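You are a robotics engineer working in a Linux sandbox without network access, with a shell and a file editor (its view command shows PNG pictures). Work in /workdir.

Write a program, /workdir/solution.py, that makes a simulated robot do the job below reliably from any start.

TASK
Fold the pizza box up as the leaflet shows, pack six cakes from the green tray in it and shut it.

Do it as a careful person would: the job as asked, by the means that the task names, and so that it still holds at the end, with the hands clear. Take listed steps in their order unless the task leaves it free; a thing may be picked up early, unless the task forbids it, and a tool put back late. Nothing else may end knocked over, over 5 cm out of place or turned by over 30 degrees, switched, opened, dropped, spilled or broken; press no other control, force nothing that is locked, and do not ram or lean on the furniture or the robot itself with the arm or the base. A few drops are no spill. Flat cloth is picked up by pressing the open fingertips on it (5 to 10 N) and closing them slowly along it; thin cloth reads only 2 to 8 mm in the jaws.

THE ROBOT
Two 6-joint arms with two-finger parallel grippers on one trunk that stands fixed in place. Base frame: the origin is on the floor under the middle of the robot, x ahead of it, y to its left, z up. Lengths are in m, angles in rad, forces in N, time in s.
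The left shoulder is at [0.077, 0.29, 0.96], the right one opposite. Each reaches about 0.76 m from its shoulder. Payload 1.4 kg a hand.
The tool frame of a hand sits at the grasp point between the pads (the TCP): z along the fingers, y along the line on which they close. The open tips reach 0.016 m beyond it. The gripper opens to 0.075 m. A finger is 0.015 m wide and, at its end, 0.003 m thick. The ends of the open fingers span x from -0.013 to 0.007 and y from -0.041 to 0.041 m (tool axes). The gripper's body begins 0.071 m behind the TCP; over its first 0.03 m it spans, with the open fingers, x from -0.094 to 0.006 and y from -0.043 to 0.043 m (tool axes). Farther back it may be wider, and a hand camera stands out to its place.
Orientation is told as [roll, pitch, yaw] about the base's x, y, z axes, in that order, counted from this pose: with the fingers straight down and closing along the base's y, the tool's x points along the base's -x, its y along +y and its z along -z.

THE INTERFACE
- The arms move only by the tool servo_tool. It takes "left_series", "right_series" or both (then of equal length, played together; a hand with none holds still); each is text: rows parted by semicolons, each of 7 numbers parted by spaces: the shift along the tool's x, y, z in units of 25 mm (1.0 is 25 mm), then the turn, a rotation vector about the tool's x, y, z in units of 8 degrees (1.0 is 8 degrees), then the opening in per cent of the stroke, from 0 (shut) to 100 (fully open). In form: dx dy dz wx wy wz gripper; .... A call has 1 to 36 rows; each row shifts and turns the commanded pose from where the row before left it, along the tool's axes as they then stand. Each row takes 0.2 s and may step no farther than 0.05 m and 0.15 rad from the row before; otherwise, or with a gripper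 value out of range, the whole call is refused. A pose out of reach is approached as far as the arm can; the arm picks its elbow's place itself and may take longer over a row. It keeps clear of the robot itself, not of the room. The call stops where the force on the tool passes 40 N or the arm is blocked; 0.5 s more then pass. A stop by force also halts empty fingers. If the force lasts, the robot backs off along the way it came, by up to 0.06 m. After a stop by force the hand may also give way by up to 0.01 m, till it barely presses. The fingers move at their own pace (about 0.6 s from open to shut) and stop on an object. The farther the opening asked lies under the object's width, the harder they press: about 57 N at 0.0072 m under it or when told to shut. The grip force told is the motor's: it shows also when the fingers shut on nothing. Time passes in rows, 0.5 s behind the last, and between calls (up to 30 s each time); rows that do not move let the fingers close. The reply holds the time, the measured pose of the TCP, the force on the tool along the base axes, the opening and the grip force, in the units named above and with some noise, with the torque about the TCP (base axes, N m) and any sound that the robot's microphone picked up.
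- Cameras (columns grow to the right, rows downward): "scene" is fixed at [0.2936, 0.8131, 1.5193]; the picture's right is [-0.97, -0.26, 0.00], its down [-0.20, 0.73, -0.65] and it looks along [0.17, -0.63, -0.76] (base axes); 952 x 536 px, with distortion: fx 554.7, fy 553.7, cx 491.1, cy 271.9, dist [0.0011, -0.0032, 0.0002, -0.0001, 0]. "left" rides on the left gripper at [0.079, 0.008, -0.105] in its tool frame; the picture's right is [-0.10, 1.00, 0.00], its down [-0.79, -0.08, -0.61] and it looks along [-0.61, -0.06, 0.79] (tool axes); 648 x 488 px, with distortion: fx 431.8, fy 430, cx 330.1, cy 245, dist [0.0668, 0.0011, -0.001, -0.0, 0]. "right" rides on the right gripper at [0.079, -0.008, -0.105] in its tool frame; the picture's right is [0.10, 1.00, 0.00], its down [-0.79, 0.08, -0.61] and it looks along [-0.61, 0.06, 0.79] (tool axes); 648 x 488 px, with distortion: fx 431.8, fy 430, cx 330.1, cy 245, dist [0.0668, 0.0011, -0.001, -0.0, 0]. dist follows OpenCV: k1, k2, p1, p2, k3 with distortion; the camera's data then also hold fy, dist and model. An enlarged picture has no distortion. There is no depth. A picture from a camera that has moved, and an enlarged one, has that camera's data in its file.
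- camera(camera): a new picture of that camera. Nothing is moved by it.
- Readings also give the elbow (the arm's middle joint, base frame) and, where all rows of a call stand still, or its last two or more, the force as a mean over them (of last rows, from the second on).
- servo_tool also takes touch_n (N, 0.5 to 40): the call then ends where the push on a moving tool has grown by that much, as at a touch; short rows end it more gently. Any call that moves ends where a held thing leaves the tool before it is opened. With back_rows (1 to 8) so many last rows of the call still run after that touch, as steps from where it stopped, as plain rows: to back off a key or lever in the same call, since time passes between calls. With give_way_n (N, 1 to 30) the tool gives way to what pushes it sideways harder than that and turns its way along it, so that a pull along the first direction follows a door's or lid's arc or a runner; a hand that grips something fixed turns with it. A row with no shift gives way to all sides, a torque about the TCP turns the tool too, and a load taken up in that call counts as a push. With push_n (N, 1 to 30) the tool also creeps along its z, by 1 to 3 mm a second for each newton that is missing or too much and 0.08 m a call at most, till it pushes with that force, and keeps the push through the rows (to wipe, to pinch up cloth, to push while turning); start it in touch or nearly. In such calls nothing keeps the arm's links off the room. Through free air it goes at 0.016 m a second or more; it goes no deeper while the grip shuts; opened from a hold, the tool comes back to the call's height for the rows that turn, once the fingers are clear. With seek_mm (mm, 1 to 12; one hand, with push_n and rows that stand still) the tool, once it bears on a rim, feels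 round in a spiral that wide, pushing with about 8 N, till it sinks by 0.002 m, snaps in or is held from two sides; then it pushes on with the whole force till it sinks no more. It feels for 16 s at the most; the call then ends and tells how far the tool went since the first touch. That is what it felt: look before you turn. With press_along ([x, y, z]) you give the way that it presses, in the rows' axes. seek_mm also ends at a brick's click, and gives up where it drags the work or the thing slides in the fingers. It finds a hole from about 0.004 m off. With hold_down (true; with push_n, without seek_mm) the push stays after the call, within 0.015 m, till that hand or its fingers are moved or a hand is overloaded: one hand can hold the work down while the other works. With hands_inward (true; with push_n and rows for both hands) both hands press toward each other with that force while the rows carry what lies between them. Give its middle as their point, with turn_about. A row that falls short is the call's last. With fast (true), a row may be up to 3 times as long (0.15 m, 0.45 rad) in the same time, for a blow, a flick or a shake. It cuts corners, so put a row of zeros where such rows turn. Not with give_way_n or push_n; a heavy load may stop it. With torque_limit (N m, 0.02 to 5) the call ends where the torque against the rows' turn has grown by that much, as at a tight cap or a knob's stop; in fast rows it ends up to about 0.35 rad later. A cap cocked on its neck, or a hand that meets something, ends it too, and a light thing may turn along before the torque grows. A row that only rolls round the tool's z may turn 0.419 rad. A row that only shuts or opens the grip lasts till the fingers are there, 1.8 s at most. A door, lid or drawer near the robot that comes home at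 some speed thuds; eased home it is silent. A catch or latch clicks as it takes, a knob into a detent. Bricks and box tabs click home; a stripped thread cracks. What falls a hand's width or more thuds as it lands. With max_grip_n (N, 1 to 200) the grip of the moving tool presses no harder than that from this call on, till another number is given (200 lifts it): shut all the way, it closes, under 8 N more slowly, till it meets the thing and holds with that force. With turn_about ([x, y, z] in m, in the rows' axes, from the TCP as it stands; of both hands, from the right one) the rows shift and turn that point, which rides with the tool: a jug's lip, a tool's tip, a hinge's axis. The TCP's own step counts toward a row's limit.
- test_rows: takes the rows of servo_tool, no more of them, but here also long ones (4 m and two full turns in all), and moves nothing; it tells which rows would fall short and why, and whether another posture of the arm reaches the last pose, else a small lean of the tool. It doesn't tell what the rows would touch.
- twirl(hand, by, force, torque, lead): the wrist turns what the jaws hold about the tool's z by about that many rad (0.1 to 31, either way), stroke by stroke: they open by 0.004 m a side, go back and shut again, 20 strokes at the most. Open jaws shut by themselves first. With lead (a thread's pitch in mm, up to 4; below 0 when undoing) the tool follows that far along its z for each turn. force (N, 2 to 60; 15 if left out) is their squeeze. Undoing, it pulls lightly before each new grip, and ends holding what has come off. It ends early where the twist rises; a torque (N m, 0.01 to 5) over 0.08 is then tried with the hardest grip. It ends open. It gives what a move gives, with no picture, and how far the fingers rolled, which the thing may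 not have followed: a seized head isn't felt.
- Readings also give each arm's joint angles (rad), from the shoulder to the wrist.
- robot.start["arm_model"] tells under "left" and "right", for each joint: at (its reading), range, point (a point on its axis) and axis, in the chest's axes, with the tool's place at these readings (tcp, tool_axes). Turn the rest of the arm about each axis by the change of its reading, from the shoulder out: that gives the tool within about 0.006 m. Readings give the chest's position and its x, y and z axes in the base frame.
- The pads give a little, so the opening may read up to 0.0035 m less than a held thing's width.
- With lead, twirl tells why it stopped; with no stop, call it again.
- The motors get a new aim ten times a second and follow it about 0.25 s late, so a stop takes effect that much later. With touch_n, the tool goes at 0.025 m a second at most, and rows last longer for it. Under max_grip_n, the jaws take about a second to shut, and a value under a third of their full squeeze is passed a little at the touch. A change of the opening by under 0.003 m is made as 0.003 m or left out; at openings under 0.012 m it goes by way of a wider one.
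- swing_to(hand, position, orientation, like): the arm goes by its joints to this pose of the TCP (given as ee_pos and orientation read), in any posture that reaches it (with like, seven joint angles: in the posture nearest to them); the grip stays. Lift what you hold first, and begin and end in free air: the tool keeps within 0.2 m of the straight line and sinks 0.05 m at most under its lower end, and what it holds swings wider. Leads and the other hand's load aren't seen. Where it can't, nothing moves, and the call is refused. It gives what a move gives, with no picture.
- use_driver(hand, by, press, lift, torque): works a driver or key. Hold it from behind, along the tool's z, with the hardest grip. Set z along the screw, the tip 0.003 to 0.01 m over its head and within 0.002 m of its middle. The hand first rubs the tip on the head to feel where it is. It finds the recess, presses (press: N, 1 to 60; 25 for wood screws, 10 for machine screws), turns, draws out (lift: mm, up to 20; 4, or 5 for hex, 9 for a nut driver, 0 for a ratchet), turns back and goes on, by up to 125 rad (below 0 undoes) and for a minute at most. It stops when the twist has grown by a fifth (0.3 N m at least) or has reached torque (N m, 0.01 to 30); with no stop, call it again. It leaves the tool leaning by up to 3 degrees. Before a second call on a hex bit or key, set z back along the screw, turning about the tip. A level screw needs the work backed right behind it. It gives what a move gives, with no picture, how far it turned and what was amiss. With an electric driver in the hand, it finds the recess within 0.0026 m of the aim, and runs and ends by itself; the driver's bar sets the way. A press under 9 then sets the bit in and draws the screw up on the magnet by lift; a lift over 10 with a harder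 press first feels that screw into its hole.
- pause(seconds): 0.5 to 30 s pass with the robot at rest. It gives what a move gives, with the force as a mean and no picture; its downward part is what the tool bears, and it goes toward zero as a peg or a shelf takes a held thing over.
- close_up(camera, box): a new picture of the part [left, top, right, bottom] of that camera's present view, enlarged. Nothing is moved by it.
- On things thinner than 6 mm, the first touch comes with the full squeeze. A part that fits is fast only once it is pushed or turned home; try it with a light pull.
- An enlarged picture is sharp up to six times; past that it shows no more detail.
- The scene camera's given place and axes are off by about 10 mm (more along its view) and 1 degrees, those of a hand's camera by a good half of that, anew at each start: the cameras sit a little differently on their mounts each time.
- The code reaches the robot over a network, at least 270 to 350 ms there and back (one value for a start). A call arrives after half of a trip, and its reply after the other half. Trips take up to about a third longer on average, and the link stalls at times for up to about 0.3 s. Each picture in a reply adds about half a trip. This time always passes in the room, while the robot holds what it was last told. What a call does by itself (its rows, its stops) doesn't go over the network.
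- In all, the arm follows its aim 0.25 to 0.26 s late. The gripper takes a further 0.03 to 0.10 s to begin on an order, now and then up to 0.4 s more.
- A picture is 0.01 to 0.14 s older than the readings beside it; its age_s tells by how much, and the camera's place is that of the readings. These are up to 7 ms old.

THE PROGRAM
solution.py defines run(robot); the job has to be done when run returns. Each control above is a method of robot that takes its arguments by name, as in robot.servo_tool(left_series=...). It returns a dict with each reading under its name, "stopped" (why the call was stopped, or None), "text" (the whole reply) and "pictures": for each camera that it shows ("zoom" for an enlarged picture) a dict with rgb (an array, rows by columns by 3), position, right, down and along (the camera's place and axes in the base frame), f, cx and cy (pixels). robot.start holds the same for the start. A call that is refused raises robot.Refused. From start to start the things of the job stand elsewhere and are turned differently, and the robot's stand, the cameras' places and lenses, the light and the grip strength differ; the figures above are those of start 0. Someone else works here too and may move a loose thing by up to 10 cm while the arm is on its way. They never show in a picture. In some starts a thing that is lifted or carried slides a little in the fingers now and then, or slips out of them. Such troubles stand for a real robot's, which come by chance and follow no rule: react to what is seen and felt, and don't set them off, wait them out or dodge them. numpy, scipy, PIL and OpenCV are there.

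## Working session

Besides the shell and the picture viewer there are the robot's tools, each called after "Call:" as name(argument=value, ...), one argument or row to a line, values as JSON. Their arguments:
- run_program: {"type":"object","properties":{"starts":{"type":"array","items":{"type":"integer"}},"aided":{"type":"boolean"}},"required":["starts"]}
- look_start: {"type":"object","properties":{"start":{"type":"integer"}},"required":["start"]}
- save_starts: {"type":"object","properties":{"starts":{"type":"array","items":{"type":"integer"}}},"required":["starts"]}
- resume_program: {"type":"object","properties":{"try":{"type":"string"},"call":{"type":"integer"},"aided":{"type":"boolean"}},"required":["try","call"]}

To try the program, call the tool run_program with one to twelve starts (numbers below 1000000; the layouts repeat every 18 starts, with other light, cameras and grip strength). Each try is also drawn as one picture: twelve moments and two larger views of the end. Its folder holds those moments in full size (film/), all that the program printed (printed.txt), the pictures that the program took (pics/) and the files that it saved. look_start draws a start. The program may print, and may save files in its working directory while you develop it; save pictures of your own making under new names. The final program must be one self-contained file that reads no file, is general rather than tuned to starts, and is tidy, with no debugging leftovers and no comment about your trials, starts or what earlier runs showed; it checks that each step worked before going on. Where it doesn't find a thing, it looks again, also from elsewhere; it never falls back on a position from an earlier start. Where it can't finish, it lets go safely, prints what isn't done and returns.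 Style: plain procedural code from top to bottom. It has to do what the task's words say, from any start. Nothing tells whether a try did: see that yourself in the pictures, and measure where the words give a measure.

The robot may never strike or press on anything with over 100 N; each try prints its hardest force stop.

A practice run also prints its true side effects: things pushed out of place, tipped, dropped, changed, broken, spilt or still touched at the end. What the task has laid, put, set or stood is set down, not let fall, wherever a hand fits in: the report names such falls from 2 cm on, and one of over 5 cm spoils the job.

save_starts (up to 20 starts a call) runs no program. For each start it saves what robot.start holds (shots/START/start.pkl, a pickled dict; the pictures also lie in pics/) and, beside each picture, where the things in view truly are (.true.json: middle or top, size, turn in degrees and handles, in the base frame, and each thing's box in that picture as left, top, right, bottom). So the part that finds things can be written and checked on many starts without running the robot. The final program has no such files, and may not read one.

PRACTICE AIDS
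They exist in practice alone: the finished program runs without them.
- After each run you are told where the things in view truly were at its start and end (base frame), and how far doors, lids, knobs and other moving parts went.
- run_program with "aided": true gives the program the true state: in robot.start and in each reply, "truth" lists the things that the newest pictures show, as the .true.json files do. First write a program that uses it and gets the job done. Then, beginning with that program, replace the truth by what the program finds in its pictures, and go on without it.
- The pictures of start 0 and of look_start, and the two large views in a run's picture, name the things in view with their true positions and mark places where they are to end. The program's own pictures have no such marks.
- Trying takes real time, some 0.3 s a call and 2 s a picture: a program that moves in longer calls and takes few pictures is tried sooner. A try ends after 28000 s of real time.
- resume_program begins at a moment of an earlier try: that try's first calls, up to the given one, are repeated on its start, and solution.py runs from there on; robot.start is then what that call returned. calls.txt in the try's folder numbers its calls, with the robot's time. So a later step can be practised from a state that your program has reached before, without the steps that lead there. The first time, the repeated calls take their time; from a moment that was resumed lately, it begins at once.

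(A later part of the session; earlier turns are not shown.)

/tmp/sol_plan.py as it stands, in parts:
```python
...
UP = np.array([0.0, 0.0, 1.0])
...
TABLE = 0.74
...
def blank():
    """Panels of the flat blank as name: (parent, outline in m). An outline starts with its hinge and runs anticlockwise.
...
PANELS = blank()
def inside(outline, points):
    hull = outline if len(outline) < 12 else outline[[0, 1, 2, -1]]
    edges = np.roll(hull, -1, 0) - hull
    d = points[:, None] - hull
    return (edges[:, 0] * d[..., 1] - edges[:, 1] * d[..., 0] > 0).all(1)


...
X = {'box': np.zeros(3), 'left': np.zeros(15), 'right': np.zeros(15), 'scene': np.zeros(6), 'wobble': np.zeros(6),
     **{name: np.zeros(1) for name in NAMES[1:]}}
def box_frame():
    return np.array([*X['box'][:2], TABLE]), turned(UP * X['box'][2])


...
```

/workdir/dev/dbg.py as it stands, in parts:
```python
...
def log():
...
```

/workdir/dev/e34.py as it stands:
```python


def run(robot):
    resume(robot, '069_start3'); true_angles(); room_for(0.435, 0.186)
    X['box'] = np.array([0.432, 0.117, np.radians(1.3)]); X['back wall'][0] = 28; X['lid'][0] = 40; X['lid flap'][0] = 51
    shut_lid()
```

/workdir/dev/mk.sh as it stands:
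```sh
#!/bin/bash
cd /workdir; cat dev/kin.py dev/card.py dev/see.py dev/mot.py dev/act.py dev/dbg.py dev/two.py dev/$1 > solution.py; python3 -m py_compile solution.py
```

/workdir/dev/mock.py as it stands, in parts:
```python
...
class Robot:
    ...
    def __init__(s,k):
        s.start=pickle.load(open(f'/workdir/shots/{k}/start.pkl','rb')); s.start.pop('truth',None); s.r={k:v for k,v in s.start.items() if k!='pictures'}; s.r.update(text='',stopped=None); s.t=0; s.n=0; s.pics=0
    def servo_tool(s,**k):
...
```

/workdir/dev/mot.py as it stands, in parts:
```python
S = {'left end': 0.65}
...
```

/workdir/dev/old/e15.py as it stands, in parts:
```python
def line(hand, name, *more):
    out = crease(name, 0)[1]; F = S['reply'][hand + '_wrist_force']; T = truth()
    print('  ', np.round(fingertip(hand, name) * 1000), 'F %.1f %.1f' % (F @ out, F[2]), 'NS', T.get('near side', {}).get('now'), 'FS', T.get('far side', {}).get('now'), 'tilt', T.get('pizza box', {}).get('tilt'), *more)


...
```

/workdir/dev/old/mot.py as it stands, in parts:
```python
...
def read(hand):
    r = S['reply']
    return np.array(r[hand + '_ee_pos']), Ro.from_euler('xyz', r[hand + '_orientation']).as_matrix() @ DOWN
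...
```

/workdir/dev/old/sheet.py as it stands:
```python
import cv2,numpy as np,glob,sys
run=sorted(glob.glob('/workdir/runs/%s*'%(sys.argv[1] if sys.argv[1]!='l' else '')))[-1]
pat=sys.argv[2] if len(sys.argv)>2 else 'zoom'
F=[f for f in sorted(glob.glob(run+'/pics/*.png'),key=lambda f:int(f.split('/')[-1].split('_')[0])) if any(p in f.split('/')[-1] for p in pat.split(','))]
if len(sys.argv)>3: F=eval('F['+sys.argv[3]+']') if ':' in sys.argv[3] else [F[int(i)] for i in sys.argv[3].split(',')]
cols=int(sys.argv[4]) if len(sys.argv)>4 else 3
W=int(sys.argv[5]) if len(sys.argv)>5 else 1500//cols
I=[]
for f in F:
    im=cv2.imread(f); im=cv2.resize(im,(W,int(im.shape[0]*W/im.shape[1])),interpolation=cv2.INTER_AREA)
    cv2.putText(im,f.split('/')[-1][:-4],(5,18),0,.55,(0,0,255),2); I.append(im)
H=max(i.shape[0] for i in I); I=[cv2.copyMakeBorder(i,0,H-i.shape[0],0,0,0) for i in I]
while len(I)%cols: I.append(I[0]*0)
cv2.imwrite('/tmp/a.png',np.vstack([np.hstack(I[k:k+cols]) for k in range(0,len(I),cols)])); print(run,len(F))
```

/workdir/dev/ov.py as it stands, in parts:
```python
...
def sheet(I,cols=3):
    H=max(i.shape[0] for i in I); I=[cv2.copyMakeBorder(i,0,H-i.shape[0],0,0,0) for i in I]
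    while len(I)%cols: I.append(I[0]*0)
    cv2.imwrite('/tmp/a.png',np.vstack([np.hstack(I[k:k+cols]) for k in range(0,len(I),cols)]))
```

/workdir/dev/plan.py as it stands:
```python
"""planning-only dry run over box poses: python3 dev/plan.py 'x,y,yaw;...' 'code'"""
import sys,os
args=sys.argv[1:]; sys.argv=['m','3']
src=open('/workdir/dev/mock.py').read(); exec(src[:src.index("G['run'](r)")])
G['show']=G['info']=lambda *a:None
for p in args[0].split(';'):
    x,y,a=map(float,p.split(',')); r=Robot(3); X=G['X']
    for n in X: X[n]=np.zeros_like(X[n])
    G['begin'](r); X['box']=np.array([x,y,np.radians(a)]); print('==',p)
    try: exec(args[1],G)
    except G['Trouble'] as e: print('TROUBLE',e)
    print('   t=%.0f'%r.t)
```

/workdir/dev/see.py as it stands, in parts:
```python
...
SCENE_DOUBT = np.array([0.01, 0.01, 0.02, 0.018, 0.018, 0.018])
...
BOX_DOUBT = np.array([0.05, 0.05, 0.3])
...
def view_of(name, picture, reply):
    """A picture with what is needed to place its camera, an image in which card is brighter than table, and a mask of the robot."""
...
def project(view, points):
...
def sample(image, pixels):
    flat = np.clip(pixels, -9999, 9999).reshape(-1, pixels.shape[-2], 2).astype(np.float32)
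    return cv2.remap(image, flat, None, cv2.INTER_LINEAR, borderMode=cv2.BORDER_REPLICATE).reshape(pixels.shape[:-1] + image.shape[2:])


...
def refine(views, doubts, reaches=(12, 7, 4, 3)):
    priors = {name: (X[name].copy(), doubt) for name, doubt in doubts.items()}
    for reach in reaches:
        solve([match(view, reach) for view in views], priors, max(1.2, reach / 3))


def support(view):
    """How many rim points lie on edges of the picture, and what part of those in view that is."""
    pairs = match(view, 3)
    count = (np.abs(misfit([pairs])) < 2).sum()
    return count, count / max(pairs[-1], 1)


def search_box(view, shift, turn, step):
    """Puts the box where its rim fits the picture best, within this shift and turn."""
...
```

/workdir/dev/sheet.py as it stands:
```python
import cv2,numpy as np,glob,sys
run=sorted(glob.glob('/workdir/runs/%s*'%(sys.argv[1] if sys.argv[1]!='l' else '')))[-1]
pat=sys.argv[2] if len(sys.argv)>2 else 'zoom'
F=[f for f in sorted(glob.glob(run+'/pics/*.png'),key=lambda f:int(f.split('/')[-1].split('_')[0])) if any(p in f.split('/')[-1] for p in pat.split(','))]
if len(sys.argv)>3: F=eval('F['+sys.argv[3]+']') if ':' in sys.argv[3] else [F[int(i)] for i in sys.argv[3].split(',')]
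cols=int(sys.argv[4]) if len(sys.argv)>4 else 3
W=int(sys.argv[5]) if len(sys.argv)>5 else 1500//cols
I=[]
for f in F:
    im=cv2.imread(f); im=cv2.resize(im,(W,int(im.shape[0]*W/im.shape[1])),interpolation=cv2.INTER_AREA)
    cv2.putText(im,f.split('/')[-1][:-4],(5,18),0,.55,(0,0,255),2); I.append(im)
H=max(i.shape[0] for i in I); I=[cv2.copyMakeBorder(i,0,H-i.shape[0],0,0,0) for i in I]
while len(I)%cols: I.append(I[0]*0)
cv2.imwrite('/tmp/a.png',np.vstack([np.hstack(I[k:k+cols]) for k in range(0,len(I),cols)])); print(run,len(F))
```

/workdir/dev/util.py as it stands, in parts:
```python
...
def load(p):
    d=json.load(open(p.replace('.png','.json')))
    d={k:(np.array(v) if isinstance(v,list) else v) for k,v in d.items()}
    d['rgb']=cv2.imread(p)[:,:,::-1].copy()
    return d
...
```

View /tmp/a.png

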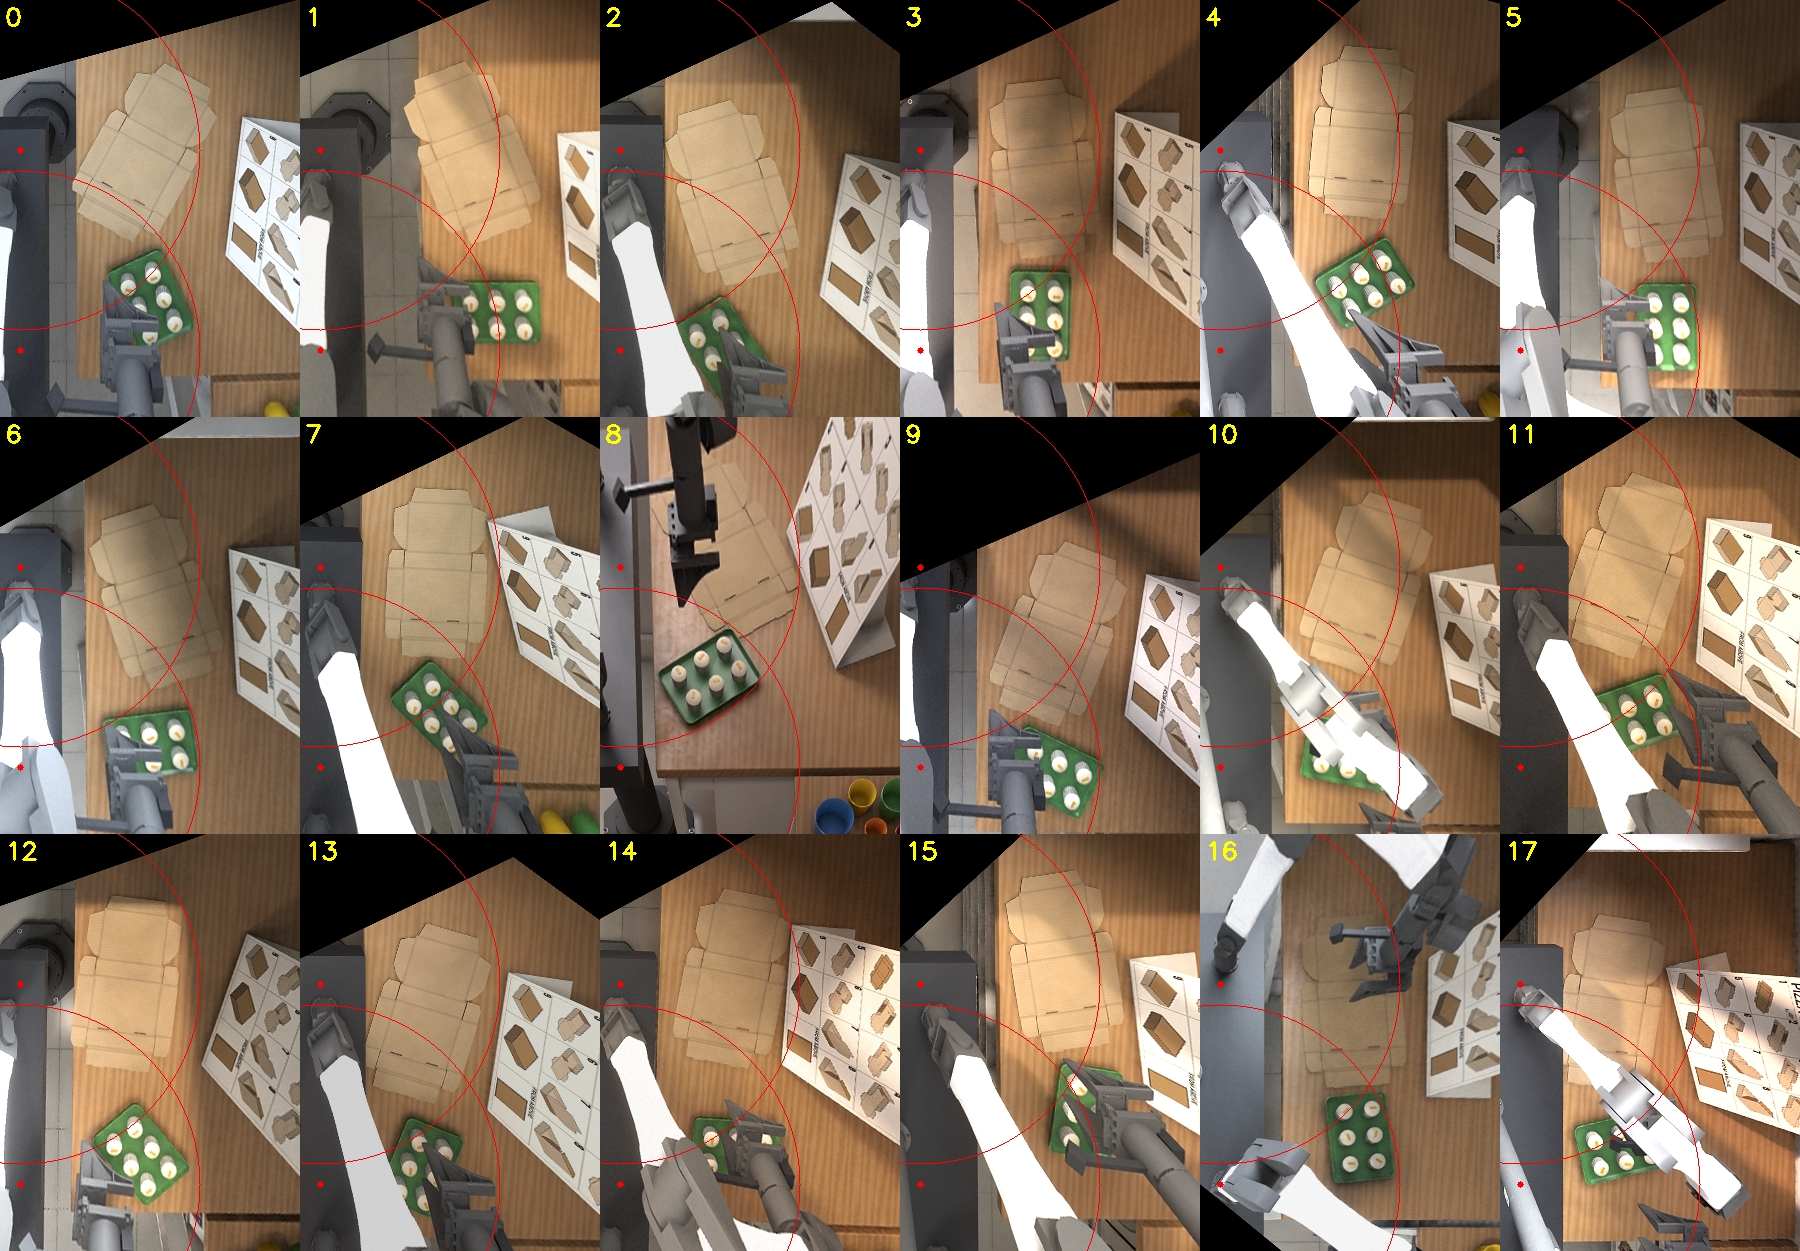

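```bash
cd /workdir && time python3 dev/scan.py '.35,.40,.45,.50' '.12,.19,.26' '0,15,28' "" "break_side('near');break_side('far');fold_side('near');fold_side('far');fold_front_ear('near');fold_front_ear('far');tip_base('front wall');raise_flap('front wall', 0.1065, 90, (-0.02, 0, 0.02), [(u, 0.025) for u in (-0.04, -0.015, 0.015, 0.04)]);roll_front()"
```

```text
0.350 0.120   0 | 14  41  16  | 34  46 -18* | 45  43 -18* | 14  51  24  | 29  46  -0* |  5  49  34  | 10  65  65  | 36  63  65  | 20  16  16*
0.350 0.120  15 | 16  61  29  | 27  47 -18* | 22  47 -17* | 53  50  34  |  7  48  -2* |  2  64  71* | 10  65  35  | 30  58  57  | 17   0  10*
0.350 0.120  28 | 17  60  24  | 31  59  -9* | 43  42  -3* | 19  44  43  | -5 -18  24* |-11  48  99* | 12  69  99  | 34  64  68  | 14  17  24*
0.350 0.190   0 | 17  42  16  | 39  44 -18* | 19  48 -18* | 24  55  20  | 31  48  -0* |  6  56  30  | 10  61  51  | 29  66  34  |  5  -1  26*
0.350 0.190  15 | 15  42  31  | 14  51 -12* |  7  56  -9* | 22  50  24  | 26  52  -2* |  8  58  65  | 10  65  41  | 27  52  33  |  6  30  33 
0.350 0.190  28 | 16  53  20  | 14  49   8* | 24  45   7* | 30  58  36  | 14 -16  34* |  5  48  99  |  7  60  99  | 30  67  53  | 21  26  54*
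0.350 0.260   0 | 16  53  32  | 18  58 -18* | 14  49 -18* | 24  56  30  | 18  53   0* |  6  64  27  |  7  65  30  | 15  49  19  | -0  32  17*
0.350 0.260  15 | 16  60  36  | 30  56 -12* |  7  46  -6* | 33  42  30  | 19  45  -2* |  6  53  61  |  8  79  84  | 22  54  32  |  5  44  33 
0.350 0.260  28 | 18  43  46  | 23  45   8* | 10  55  13  | 19  46  36  |  6  27  26* |  6  67  99  |  8  59  86  | 29  68  34  | 10  44  33 
0.400 0.120   0 | 15  58  28  | 21  44  22  |  7  51  28  |  7  48  62  | 31  51  23  |-30  64  66* | 17  45  36  | 34  53  31  | 10   7  36*
0.400 0.120  15 | 15  48  20  | 24  45  22  | 31  47  28  | 43  59  99  |  5  48  10  |-22  65  90* | 18  47  11  | 35  69  45  | 11   8  34*
0.400 0.120  28 | 17  51  27  | 27  61  18  | 21  63  26  | 26  74  94  |  5 -35  24* |-19  51  31* | 11  46  42  | 14  74  24  | 11  13  99*
0.400 0.190   0 | 15  47  36  | 29  47  21  | 14  50  28  |  8  54  81  | 18  60  23  |  7  67  56  |  8  55  36  | 24  48  72  | 14  20  46*
0.400 0.190  15 | 16  59  29  | 26  63  26  | 33  44  35  | 15  42  99  | 24  43  47  |  6  59  99  | 10  49  18  | 33  72  53  |  8  17  93*
0.400 0.190  28 | 16  49  34  | 23  45  39  | 17  47  52  | 36  49  99  | 10   1  34* |-10  67  99* | 14  41  42  | 14  68  34  |  6  34  99 
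0.400 0.260   0 | 16  39  51  | 22  39  21  | 19  45  27  | 11  43  81  | 31  59  24  |  8  43  80  | 20  50  37  |  7  47  49  | -6  43  34*
0.400 0.260  15 | 16  60  85  | 20  52  38  | 13  48  44  | 12  53  61  | 19  57  10  |  5  56  79  | 11  25  35* | 14  42  57  | 13  39  54 
0.400 0.260  28 | 15  46  99  |  5  49  36  |  5  51  91  | 15  62  53  | 16  37  45  |  6  45  99  | 17  30  42  | 14  50  50  | 11  55  83 
0.450 0.120   0 |  0  43  18* |  9  49  61  | 33  46  78  |  7  46  99  |  9  54  68  |-60  64  88* | 15  50  84  | 12  76  78  | 13   9  32*
0.450 0.120  15 | 17  85  18  | 19  62  68  | 24  56  78  | 18  59  99  | 16  56  60  |-59  56  99* | 18  54  61  | 29  74  64  | 18   2  99*
0.450 0.120  28 | 16  72  17  | 17  66  62  | 25  54  99  | 36  76  99  |  3 -25  24* |-51  45  99* |  7  53  99  | 14  74  24  | 10  10  99*
0.450 0.190   0 | -0  42  28* |  8  41  30  | 26  49  77  |  4  47  53  | 15  58  32  |-40  70  83* | 12  61  84  | 24  55  99  |  8  31  99 
0.450 0.190  15 | 15  62  32  | 17  56  81  |  7  51  83  | 13  50  87  |  9  72  60  |-44  73  99* |  7  80  61  | 10  76  54  | 11  38  99 
0.450 0.190  28 | 17  65  29  | 20  47  48  | 20  56  99  | 25  83  99  |  6   7  34* |-38  54  99* | 13  31  92  | 14  63  34  | 17  27  99*
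0.450 0.260   0 |  0  48  63* | 10  46  34  |  7  57  77  | -0  50  99* |  8  52  69  |-26  70  99* | 15  57  86  | -0  46  99* |  5 -49  86*
0.450 0.260  15 |  9  44  72  |  3  51  65  |  4  58  94  | 21  47  99  | 21  54  39  |-30  61  72* | 18  65  61  |  0  53  94* |  0  44  99*
0.450 0.260  28 | 17  99  82  |  4  59  99  |  0  58  99* | 21  59  99  |  6  55  75  |-33  46  99* | 11  17  92* |  1  41  88* | 12  39  99 
0.500 0.120   0 |-28  58  19* |  8  46  99  | 19  50  99  |-23  40  99* |  7  54  99  |-96  66  99* |  9  62  99  | 24  67  99  | 20   3  99*
0.500 0.120  15 |  0  53  20* | 13  49  99  | 19  53  99  |  7  46  99  |  6  53  99  |-96  36  99* | 11  60  99  | 19  75  99  |  5  26  99*
0.500 0.120  28 | 17  62  16  | 16  57  99  | 11  59  99  | 18  45  99  |  6 -23  24* |-85  56  29* | 13  44  99  | 14  75  24  | 28  27  99*
0.500 0.190   0 |-30  51  28* | 10  44  92  | 21  57  99  |-24  46  99* | 13  67  82  |-77  65  99* | 17  46  99  | 15  55  99  |  3  25  99*
0.500 0.190  15 | -0  69  28* | 11  57  99  | 12  59  99  |  2  61  99* | 11  46  99  |-82  50  99* | 16  66  99  | 20  69  99  | 25  42  99 
0.500 0.190  28 | 12  76  24  |  0  53  99* | -2  53  99* | 14  72  99  | 13  12  34* |-76  51  99* | 14  47  86  | 16  69  99  | 14  42  99 
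0.500 0.260   0 |-34  73  80* | -1  49  80* | -0  47  99* |-29  62  99* |  6  53  99  |-65  71  99* | 16  60  99  |-21  49  99* |-26  26  77*
0.500 0.260  15 |-11  99  92* |-10  48  99* | -9  53  99* | -5  62  99* |  9  44  89  |-69  45  99* | 17  61  99  |-12  57  99* |-11  30  99*
0.500 0.260  28 | 16  99  96  |-18  59  99* |-30  69  99* | 10  78  99  |  5  34  99  |-71  61  99* | 16  58  86  |-14  60  99* |  0  45  99*
real	5m46.103s
user	11m24.078s
sys	0m0.385s
```

```bash
cd /workdir && python3 dev/plan.py '0.40,0.19,15;0.40,0.22,15' "park('right');X['near side'][0]=X['far side'][0]=85;X['near front ear'][0]=X['far front ear'][0]=80;X['front wall'][0]=45;roll_front()" | grep -v '^CARD' | uniq | head -30; grep -n "plan\|seated\|slipped\|shut " runs/05[0-2]_start3/printed.txt | head -20
```

```text
== 0.40,0.19,15
plan right [-0.03, 1.0, 24.0] m0.23 | hold [-50  40] lean21 m0.70 apart62 card15 F-18
plan right [] m0.48 | hold [ 70 -77] lean30 m0.14 apart42 card19 F-18
CLOSE 24 at 2/3 ['left', 'right'] ['seat_tabs', 'let_go', 'lift', 'go']
NEAR 26 at 2/3
CLOSE 26 at 0/3 ['left'] ['seat_tabs', 'let_go', 'lift', 'go']
NEAR 26 at 0/3
   t=74
== 0.40,0.22,15
plan right [-0.03, 1.0, 30.0] m0.19 | hold [ 0 40] lean30 m0.82 apart65 card15 F-18
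plan right [] m0.45 | hold [ 70 -77] lean30 m0.39 apart44 card22 F-18
   t=74
runs/050_start3/printed.txt:2:plan right [-0.03, 1.0, 42.0] m0.26 | hold [-50  40] lean21 m0.76 apart62 card18 F-18
```

```bash
cd /workdir && python3 - <<'E'
import pickle,numpy as np,glob
for run in ('064','066','068','069'):
    D=pickle.load(open(glob.glob('runs/%s*'%run)[0]+'/log.pkl','rb')); last=None
    for r in sorted([l[0] for l in D['LOG']]+[p[1] for p in D['PICS']],key=lambda r:r['time']):
        c=[t['centre'] for t in r.get('truth',[]) if t['name']=='cake' and abs(t['centre'][0]-.385)<.04 and -.135<t['centre'][1]<-.05]
        if c and (last is None or np.abs(np.subtract(c[0],last[1])).max()>.002): print(run,'prev seen',last and last[0],'now',r['time'],c[0],np.round(r['right_ee_pos'],3),np.round(r['left_ee_pos'],3))
        if c: last=(r['time'],c[0])
E
```

```text
064 prev seen None now 729.2 [0.376, -0.093, 0.758] [0.388 0.122 0.831] [0.37 0.42 0.84]
066 prev seen None now 869.3 [0.376, -0.093, 0.758] [ 0.284 -0.294  0.933] [0.347 0.265 1.03 ]
068 prev seen None now 993.1 [0.376, -0.093, 0.758] [ 0.285 -0.294  0.931] [0.339 0.271 1.032]
068 prev seen 1171.8 now 1178.9 [0.403, -0.106, 0.758] [0.446 0.025 0.786] [0.434 0.242 0.795]
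069 prev seen None now 1145.2 [0.376, -0.093, 0.758] [ 0.287 -0.295  0.933] [0.351 0.258 1.03 ]
069 prev seen 1151.1 now 1155.8 [0.403, -0.106, 0.758] [ 0.266 -0.41   0.95 ] [ 0.367 -0.101  0.838]
069 prev seen 1159.6 now 1162.8 [0.401, -0.103, 0.759] [ 0.265 -0.41   0.949] [ 0.395 -0.111  0.772]
```

```bash
cd /workdir && python3 dev/sheet.py 069 right,left 0,1,2,3,4,11,12,13 4 450
```

```text
/workdir/runs/069_start3 8
```

View /tmp/a.png

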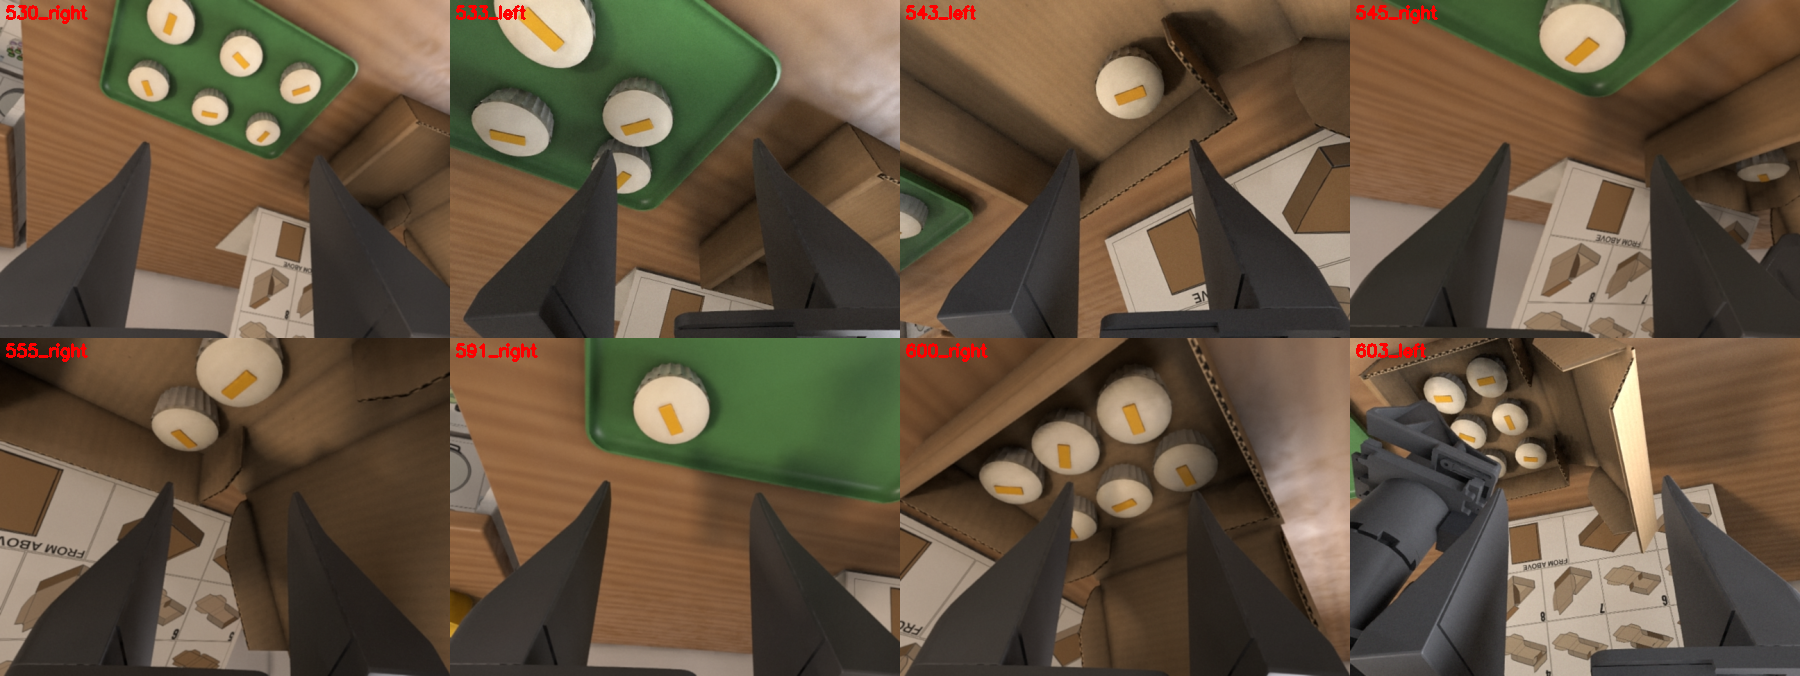

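```bash
cd /workdir && cat dev/ov.py; ls runs/069_start3/pics | head -8; cat runs/069_start3/pics/533_left.json; for r in runs/0[5-7]*; do echo -n "$(basename $r):$(ls $r/pics/*.png 2>/dev/null | wc -l) "; done; python3 -c "
import pickle
D=pickle.load(open('runs/069_start3/log.pkl','rb')); print(D['PICS'][12][1]['truth'][:3], len(D['PICS']))"
```

```text
"""offline helpers: pictures of a run with the logged state"""
import sys,pickle,glob,json
exec(open('/workdir/solution.py').read())
def pictures(run):
    run=sorted(glob.glob('/workdir/runs/%s*'%run))[-1]; D=pickle.load(open(run+'/log.pkl','rb'))
    F=[f for f in sorted(glob.glob(run+'/pics/*.png'),key=lambda f:int(f.split('/')[-1].split('_')[0])) if not f.split('/')[-1].startswith('000')]
    F=F[-len(D['PICS']):]; out=[]
    for f,(name,r,St,Xs) in zip(F,D['PICS']):
        c={k:np.array(v) if isinstance(v,list) else v for k,v in json.load(open(f.replace('.png','.json'))).items()}; c['rgb']=cv2.imread(f)[:,:,::-1].copy()
        out.append((name,dict(r,pictures={name:c}),St,Xs,f))
    return out
def overlay(view,label='',W=500,fit=True):
    im=np.ascontiguousarray(view['rgb'][:,:,::-1]).copy(); im=np.clip(im*np.clip(130/np.median(im),0.8,2.5),0,255).astype(np.uint8); im[view['open']==0]=im[view['open']==0]*0.75
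    _,_,px,n=visible_rim(view)
    s=edge_strength(view,px[None],n[None])[0]
    for p,k in zip(px,s):
        if abs(p).max()<3000: cv2.circle(im,(int(p[0]*8),int(p[1]*8)),12,(0,255,0) if k>0.28 else (0,0,255),-1,cv2.LINE_AA,3)
    im=cv2.resize(im,(W,W*im.shape[0]//im.shape[1]),interpolation=cv2.INTER_AREA); cv2.putText(im,label,(5,18),0,.55,(255,255,0),2); return im
def sheet(I,cols=3):
    H=max(i.shape[0] for i in I); I=[cv2.copyMakeBorder(i,0,H-i.shape[0],0,0,0) for i in I]
    while len(I)%cols: I.append(I[0]*0)
    cv2.imwrite('/tmp/a.png',np.vstack([np.hstack(I[k:k+cols]) for k in range(0,len(I),cols)]))
530_right.json
530_right.png
533_left.json
533_left.png
543_left.json
543_left.png
545_right.json
545_right.png
{"position": [0.2837, -0.1465, 0.9296], "right": [-0.4713, 0.882, 0.0095], "down": [0.6151, 0.321, 0.7201], "along": [0.632, 0.3453, -0.6938], "f": 431.8, "cx": 330.1, "cy": 245.0, "fy": 430.0, "dist": [0.0668, 0.0011, -0.001, -0.0, 0], "model": "radial", "age_s": 0.095}050_start3:3 051_start3:0 052_start3:15 053_start3:12 054_start3:18 055_start3:11 056_start3:3 057_start3:5 057_start8:5 058_start3:22 059_start3:24 060_start3:7 061_start3:13 062_start3:49 063_start3:66 064_start3:50 065_start3:39 066_start3:8 067_start3:21 068_start3:38 069_start3:28 070_start3:18 071_start3:14 072_start3:11 [{'name': 'pizza box', 'centre': [0.436, 0.122, 0.741], 'size': [0.203, 0.163, 0.003], 'yaw': 1.0, 'tilt': 0, 'foot_top_z': [0.74, 0.743]}, {'name': 'cake', 'centre': [0.493, 0.158, 0.757], 'size': [0.046, 0.046, 0.028], 'yaw': -70.0, 'tilt': 0, 'foot_top_z': [0.743, 0.77]}, {'name': 'pizza box inside', 'top': [0.436, 0.123, 0.743], 'size': [0.176, 0.126], 'yaw': 1.0}] 28
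```

```bash
cd /workdir && cat > dev/see2.py <<'E'


GRID = np.stack(np.meshgrid(np.arange(0.1, 0.9, 0.002), np.arange(-0.6, 0.75, 0.002), [TABLE]), -1)[:, :, 0]


def from_above(view, height):
    """A picture's colours and where it is free of the robot, drawn over a grid at this height above the table."""
    pixels = project(view, GRID + UP * height)
    return sample(view['logs'], pixels), sample(view['open'], pixels)


def ring_mean(image, inner, outer):
    radius = np.hypot(*np.mgrid[-outer:outer + 1, -outer:outer + 1])
    ring = np.float32((radius >= inner) & (radius <= outer))
    return cv2.filter2D(image, -1, ring / ring.sum())


def cakes_in(view):
    """Where cakes stand: each has an orange bar in the middle of a pale disc."""
    logs, free = from_above(view, 0.031)
    orange = logs[..., 0] - logs[..., 2]
    pale = ring_mean(orange, 6.5, 9)
    spread = np.sqrt(np.maximum(ring_mean(orange ** 2, 6.5, 9) - pale ** 2, 0))
    score = (ring_mean(orange, 0, 2) - pale - 2 * spread) * (ring_mean(free, 0, 7) > 0.95)
    cakes = []
    for i, j in np.argwhere((score > 0.3) & (score == cv2.dilate(score, np.ones((15, 15))))):
        patch = np.s_[max(i - 7, 0):i + 8, max(j - 7, 0):j + 8]
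        bar = orange[patch] > (orange[i, j] + pale[i, j]) / 2
        cakes.append(GRID[patch][bar].mean(0) + UP * 0.0035)
        S.setdefault('dbg', []).append((score[i, j], pale[i, j], spread[i, j], bar.sum()))
    return cakes


def surroundings(view):
    """Finds the table's front edge and the outline of the leaflet in a picture that shows the flat blank."""
    logs, free = from_above(view, 0.0)
    logs, free = cv2.blur(logs, (3, 3)), free > 0.5
    warmth = logs[..., 0] - logs[..., 2]
    local = (GRID - box_frame()[0]) @ box_frame()[1]
    card = sum(inside(outline, local.reshape(-1, 3)) for _, outline in PANELS.values()).reshape(free.shape) > 0
    warmth -= np.median(warmth[card & free])
    beside = free & (abs(GRID[..., 1] - X['box'][1]) < 0.3)
    table = (((warmth > 0) | card) & beside).sum(0) > 0.4 * beside.sum(0)
    S['edge'] = GRID[0, ~table & (GRID[0, :, 0] < X['box'][0] - 0.13), 0].max(initial=0.1)
    white = (warmth < -0.15) & free & ~card & (GRID[..., 0] > X['box'][0] + 0.1) & (GRID[..., 1] > -0.33)
    white &= logs[..., 2] > np.median(logs[card & free][:, 2]) - 0.1
    white &= logs[..., 1] - logs[..., 0] < np.median((logs[..., 1] - logs[..., 0])[card & free]) + 0.3
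    patches = cv2.findContours(cv2.morphologyEx(np.uint8(white), cv2.MORPH_CLOSE, np.ones((5, 5))), cv2.RETR_EXTERNAL, cv2.CHAIN_APPROX_SIMPLE)[0]
    hull = cv2.convexHull(max(patches, key=cv2.contourArea))
    S['dbg'] = white, cv2.approxPolyDP(hull, 3, True)
E
sed -i 's#dev/see.py dev/mot.py#dev/see.py dev/see2.py dev/mot.py#' dev/mk.sh; sh dev/mk.sh e34.py; cat > /tmp/t1.py <<'E'
exec(open('/workdir/dev/ov.py').read())
I=[]
for k in range(18):
    s=pickle.load(open(f'/workdir/shots/{k}/start.pkl','rb'))
    for n in X: X[n]=np.zeros_like(X[n])
    v=view_of('scene',s['pictures']['scene'],s)
    X['box'] = np.array([0.44, 0.18, 0.0]); search_box(v, 0.24, 0.9, 0.008); refine([v], {'box': BOX_DOUBT, 'scene': SCENE_DOUBT}, (7, 4, 3))
    surroundings(v); white,hull=S['dbg']
    logs,free=from_above(v,0); im=np.exp(logs)[...,::-1]; im=np.clip(im*np.clip(110/np.median(im),.8,3),0,255).astype(np.uint8).copy(); im[free<.5]//=2
    im[white]=(255,200,200); cv2.polylines(im,[hull],True,(0,0,255),2); e=int((S['edge']-.1)/.002); cv2.line(im,(e,0),(e,700),(0,255,0),2)
    im=cv2.resize(im[::-1][:600],(260,390),interpolation=cv2.INTER_AREA); cv2.putText(im,str(k),(5,25),0,.8,(0,255,255),2); I.append(im)
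    print(k,np.round(X['box']*[1,1,57.3],3),np.round(support(v),2),round(S['edge'],3),end=' ; ')
    S['dbg']=[]; c=cakes_in(view_of('right',s['pictures']['right'],s)); print(len(c),[tuple(np.round(d,2).tolist()) for d in S['dbg']][:3])
sheet(I,6)
E
python3 /tmp/t1.py
```

```text
0 [  0.417   0.243 -29.197] [440.   1.] 0.238 ; 2 [(0.63, 0.1, 0.04, 27.0), (0.48, 0.09, 0.05, 29.0)]
1 [ 0.525  0.235 20.851] [434.     0.98] 0.344 ; 6 [(1.1, 0.24, 0.02, 32.0), (1.06, 0.21, 0.05, 27.0), (0.88, 0.2, 0.04, 32.0)]
2 [ 0.392  0.118 17.216] [440.   1.] 0.178 ; 6 [(1.23, 0.2, 0.01, 32.0), (1.2, 0.21, 0.01, 33.0), (1.21, 0.19, 0.01, 33.0)]
3 [0.436 0.181 6.135] [433.     0.98] 0.236 ; 5 [(1.01, 0.28, 0.03, 30.0), (0.98, 0.25, 0.05, 30.0), (1.03, 0.26, 0.04, 29.0)]
4 [ 0.487  0.279 -4.981] [441.   1.] 0.27 ; 6 [(1.01, 0.09, 0.03, 28.0), (0.9, 0.1, 0.02, 25.0), (0.9, 0.08, 0.04, 27.0)]
5 [0.497 0.157 8.429] [436.     0.99] 0.286 ; 5 [(0.8, 0.14, 0.09, 30.0), (0.67, 0.13, 0.08, 35.0), (0.54, 0.14, 0.08, 35.0)]
6 [ 0.471  0.161 18.034] [438.     0.99] 0.244 ; 6 [(1.03, 0.11, 0.03, 30.0), (1.0, 0.1, 0.03, 30.0), (0.87, 0.11, 0.01, 32.0)]
7 [ 0.411  0.205 -2.736] [440.   1.] 0.182 ; 6 [(1.01, 0.14, 0.02, 34.0), (0.93, 0.13, 0.03, 34.0), (0.7, 0.15, 0.06, 37.0)]
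8 [ 0.253  0.041 30.263] [128.     0.44] 0.1 ; 5 [(1.01, 0.15, 0.03, 31.0), (0.95, 0.14, 0.03, 30.0), (0.87, 0.15, 0.02, 27.0)]
9 [  0.45    0.049 -20.769] [439.   1.] 0.228 ; 6 [(0.85, 0.12, 0.04, 24.0), (1.09, 0.13, 0.03, 22.0), (1.02, 0.15, 0.03, 25.0)]
10 [  0.465   0.205 -18.813] [419.     1.01] 0.232 ; 5 [(1.05, 0.15, 0.08, 28.0), (1.08, 0.19, 0.06, 31.0), (1.06, 0.18, 0.06, 28.0)]
11 [  0.355   0.259 -19.034] [402.     0.98] 0.176 ; 6 [(0.92, 0.17, 0.07, 35.0), (0.88, 0.17, 0.07, 34.0), (1.03, 0.24, 0.01, 34.0)]
12 [ 0.375  0.239 -7.279] [419.     0.95] 0.22 ; 2 [(0.52, 0.06, 0.06, 37.0), (0.63, 0.07, 0.06, 35.0)]
13 [  0.355   0.142 -16.234] [424.   1.] 0.188 ; 5 [(1.11, 0.18, 0.03, 36.0), (1.03, 0.15, 0.04, 36.0), (1.01, 0.19, 0.03, 40.0)]
14 [  0.386   0.261 -11.344] [437.     0.99] 0.172 ; 6 [(0.95, 0.34, 0.02, 28.0), (0.85, 0.26, 0.13, 30.0), (1.05, 0.31, 0.05, 32.0)]
15 [0.484 0.309 8.756] [429.   1.] 0.274 ; 0 []
16 [0.459 0.191 3.564] [259.     0.88] 0.304 ; 3 [(0.86, 0.08, 0.01, 29.0), (0.74, 0.09, 0.02, 32.0), (0.81, 0.08, 0.02, 29.0)]
17 [ 0.345  0.175 -9.078] [253.     0.98] 0.21 ; 6 [(1.1, 0.17, 0.04, 29.0), (1.07, 0.2, 0.03, 25.0), (0.89, 0.2, 0.03, 28.0)]
```

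View /tmp/a.png

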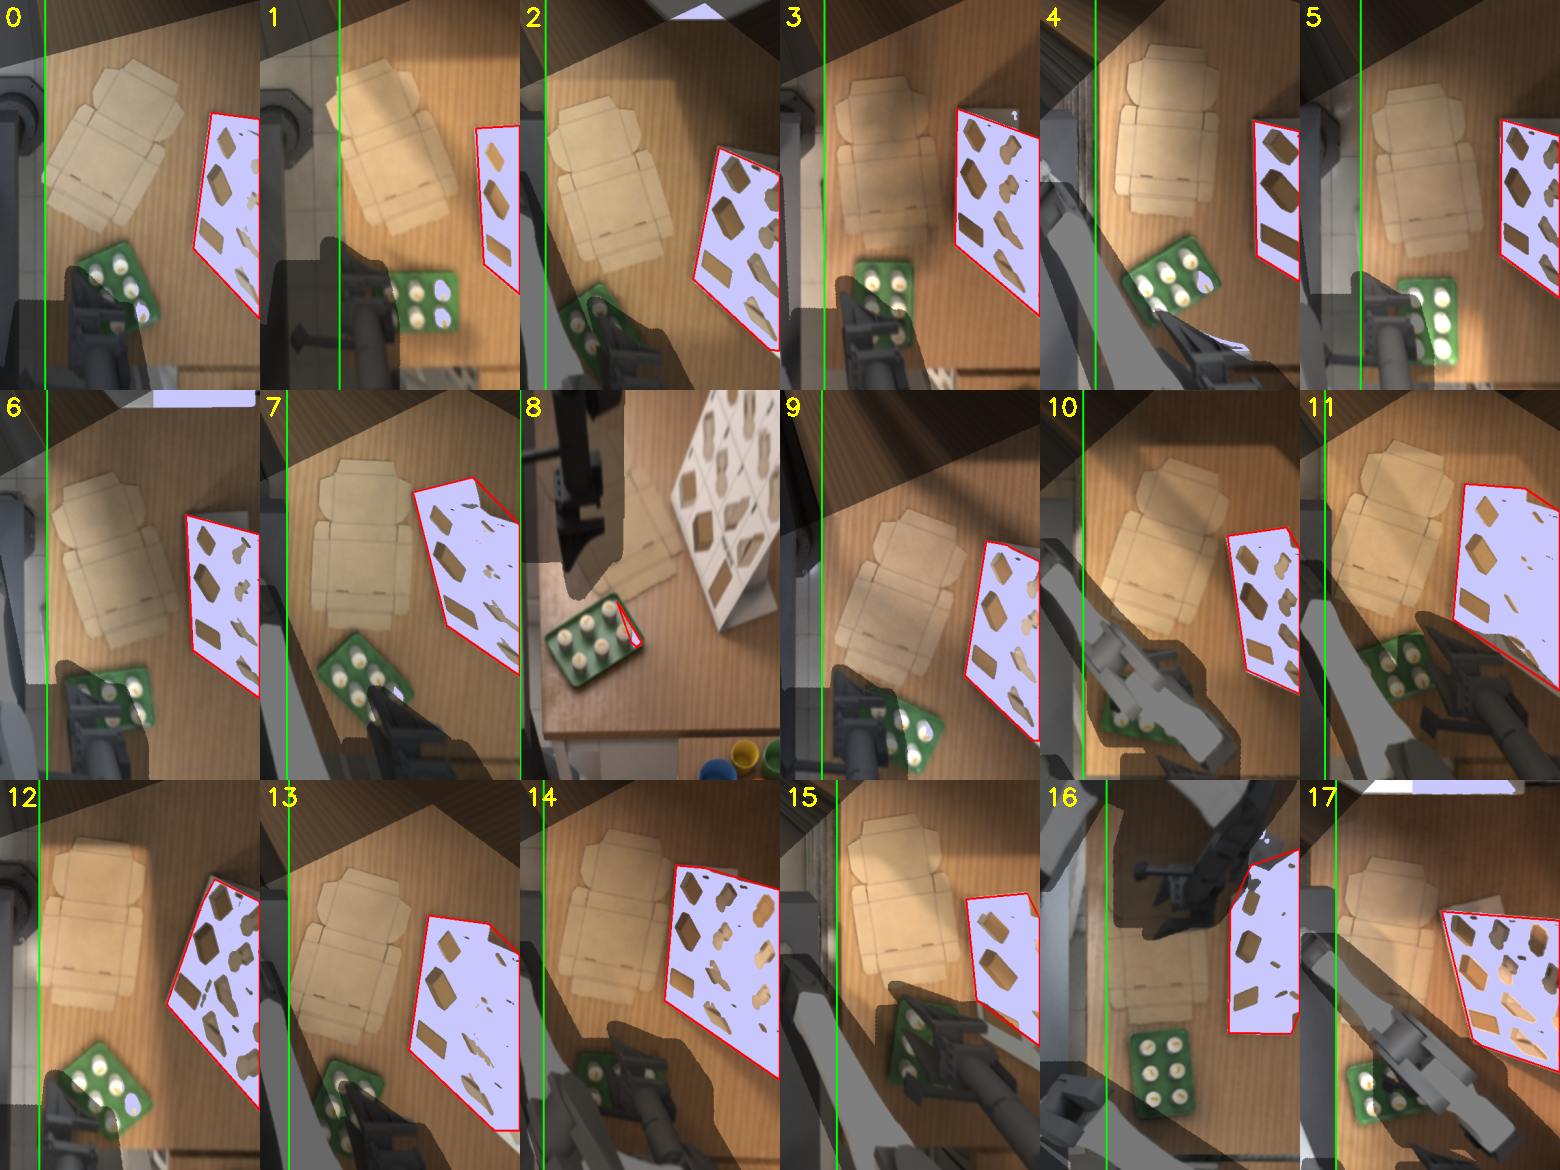

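```bash
cd /workdir && python3 dev/sheet.py 057_start8 scene,left,right,zoom : 3 600; cat runs/057_start8/printed.txt | head; python3 - <<'E'
import pickle,numpy as np
for k in range(18):
    s=pickle.load(open(f'/workdir/shots/{k}/start.pkl','rb')); print(k,np.round(s['pictures']['scene']['position'],2),np.round(s['left_ee_pos'],2),np.round(s['right_ee_pos'],2),np.round(s['left_orientation'],1))
E
```

```text
/workdir/runs/057_start8 5
0.12206492438623506
0.15613612369103236
0 [0.29 0.81 1.52] [0.31 0.13 0.99] [ 0.26 -0.47  1.  ] [-0. -0. -0.]
1 [0.28 0.76 1.55] [0.31 0.14 0.95] [ 0.33 -0.21  0.95] [ 0. -0. -0.]
2 [0.07 0.68 1.48] [ 0.27 -0.01  0.96] [ 0.29 -0.27  0.95] [-0.  0. -0.]
3 [0.19 0.75 1.52] [0.26 0.08 0.99] [ 0.37 -0.2   0.95] [-0. -0. -0.]
4 [-0.09  0.71  1.43] [0.26 0.08 1.01] [ 0.31 -0.14  1.01] [-0. -0. -0.]
5 [0.21 0.66 1.57] [0.27 0.04 0.95] [ 0.32 -0.23  1.01] [-0. -0. -0.]
6 [0.17 0.67 1.56] [0.27 0.05 0.98] [ 0.31 -0.24  1.01] [-0.  0. -0.]
7 [0.04 0.79 1.39] [0.33 0.08 0.95] [ 0.38 -0.26  0.95] [ 0. -0.  0.]
8 [ 0.41 -1.27  1.76] [0.3  0.15 0.99] [ 0.3  -0.15  0.99] [ 0. -0. -0.]
9 [0.26 0.59 1.5 ] [0.27 0.01 0.95] [ 0.26 -0.29  0.95] [-0. -0. -0.]
10 [-0.14  0.67  1.94] [0.27 0.05 0.98] [ 0.36 -0.24  0.95] [-0. -0. -0.]
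11 [-0.04  0.75  1.49] [0.35 0.17 0.95] [ 0.31 -0.13  0.95] [-0. -0. -0.]
12 [0.27 0.79 1.58] [0.26 0.08 1.01] [ 0.24 -0.48  1.03] [ 0. -0.  0.]
13 [0.04 0.71 1.44] [0.27 0.02 0.96] [ 0.31 -0.33  0.95] [-0. -0. -0.]
14 [0.06 0.7  1.62] [0.32 0.1  0.95] [ 0.35 -0.19  0.95] [-0. -0. -0.]
15 [-0.1   0.75  1.46] [0.31 0.23 0.95] [ 0.35 -0.49  0.95] [0. 0. 0.]
16 [ 0.05 -0.41  1.69] [0.36 0.17 0.95] [ 0.25 -0.47  1.02] [ 0. -0. -0.]
17 [-0.27  0.62  1.86] [0.27 0.04 0.95] [ 0.28 -0.18  1.02] [-0. -0. -0.]
```

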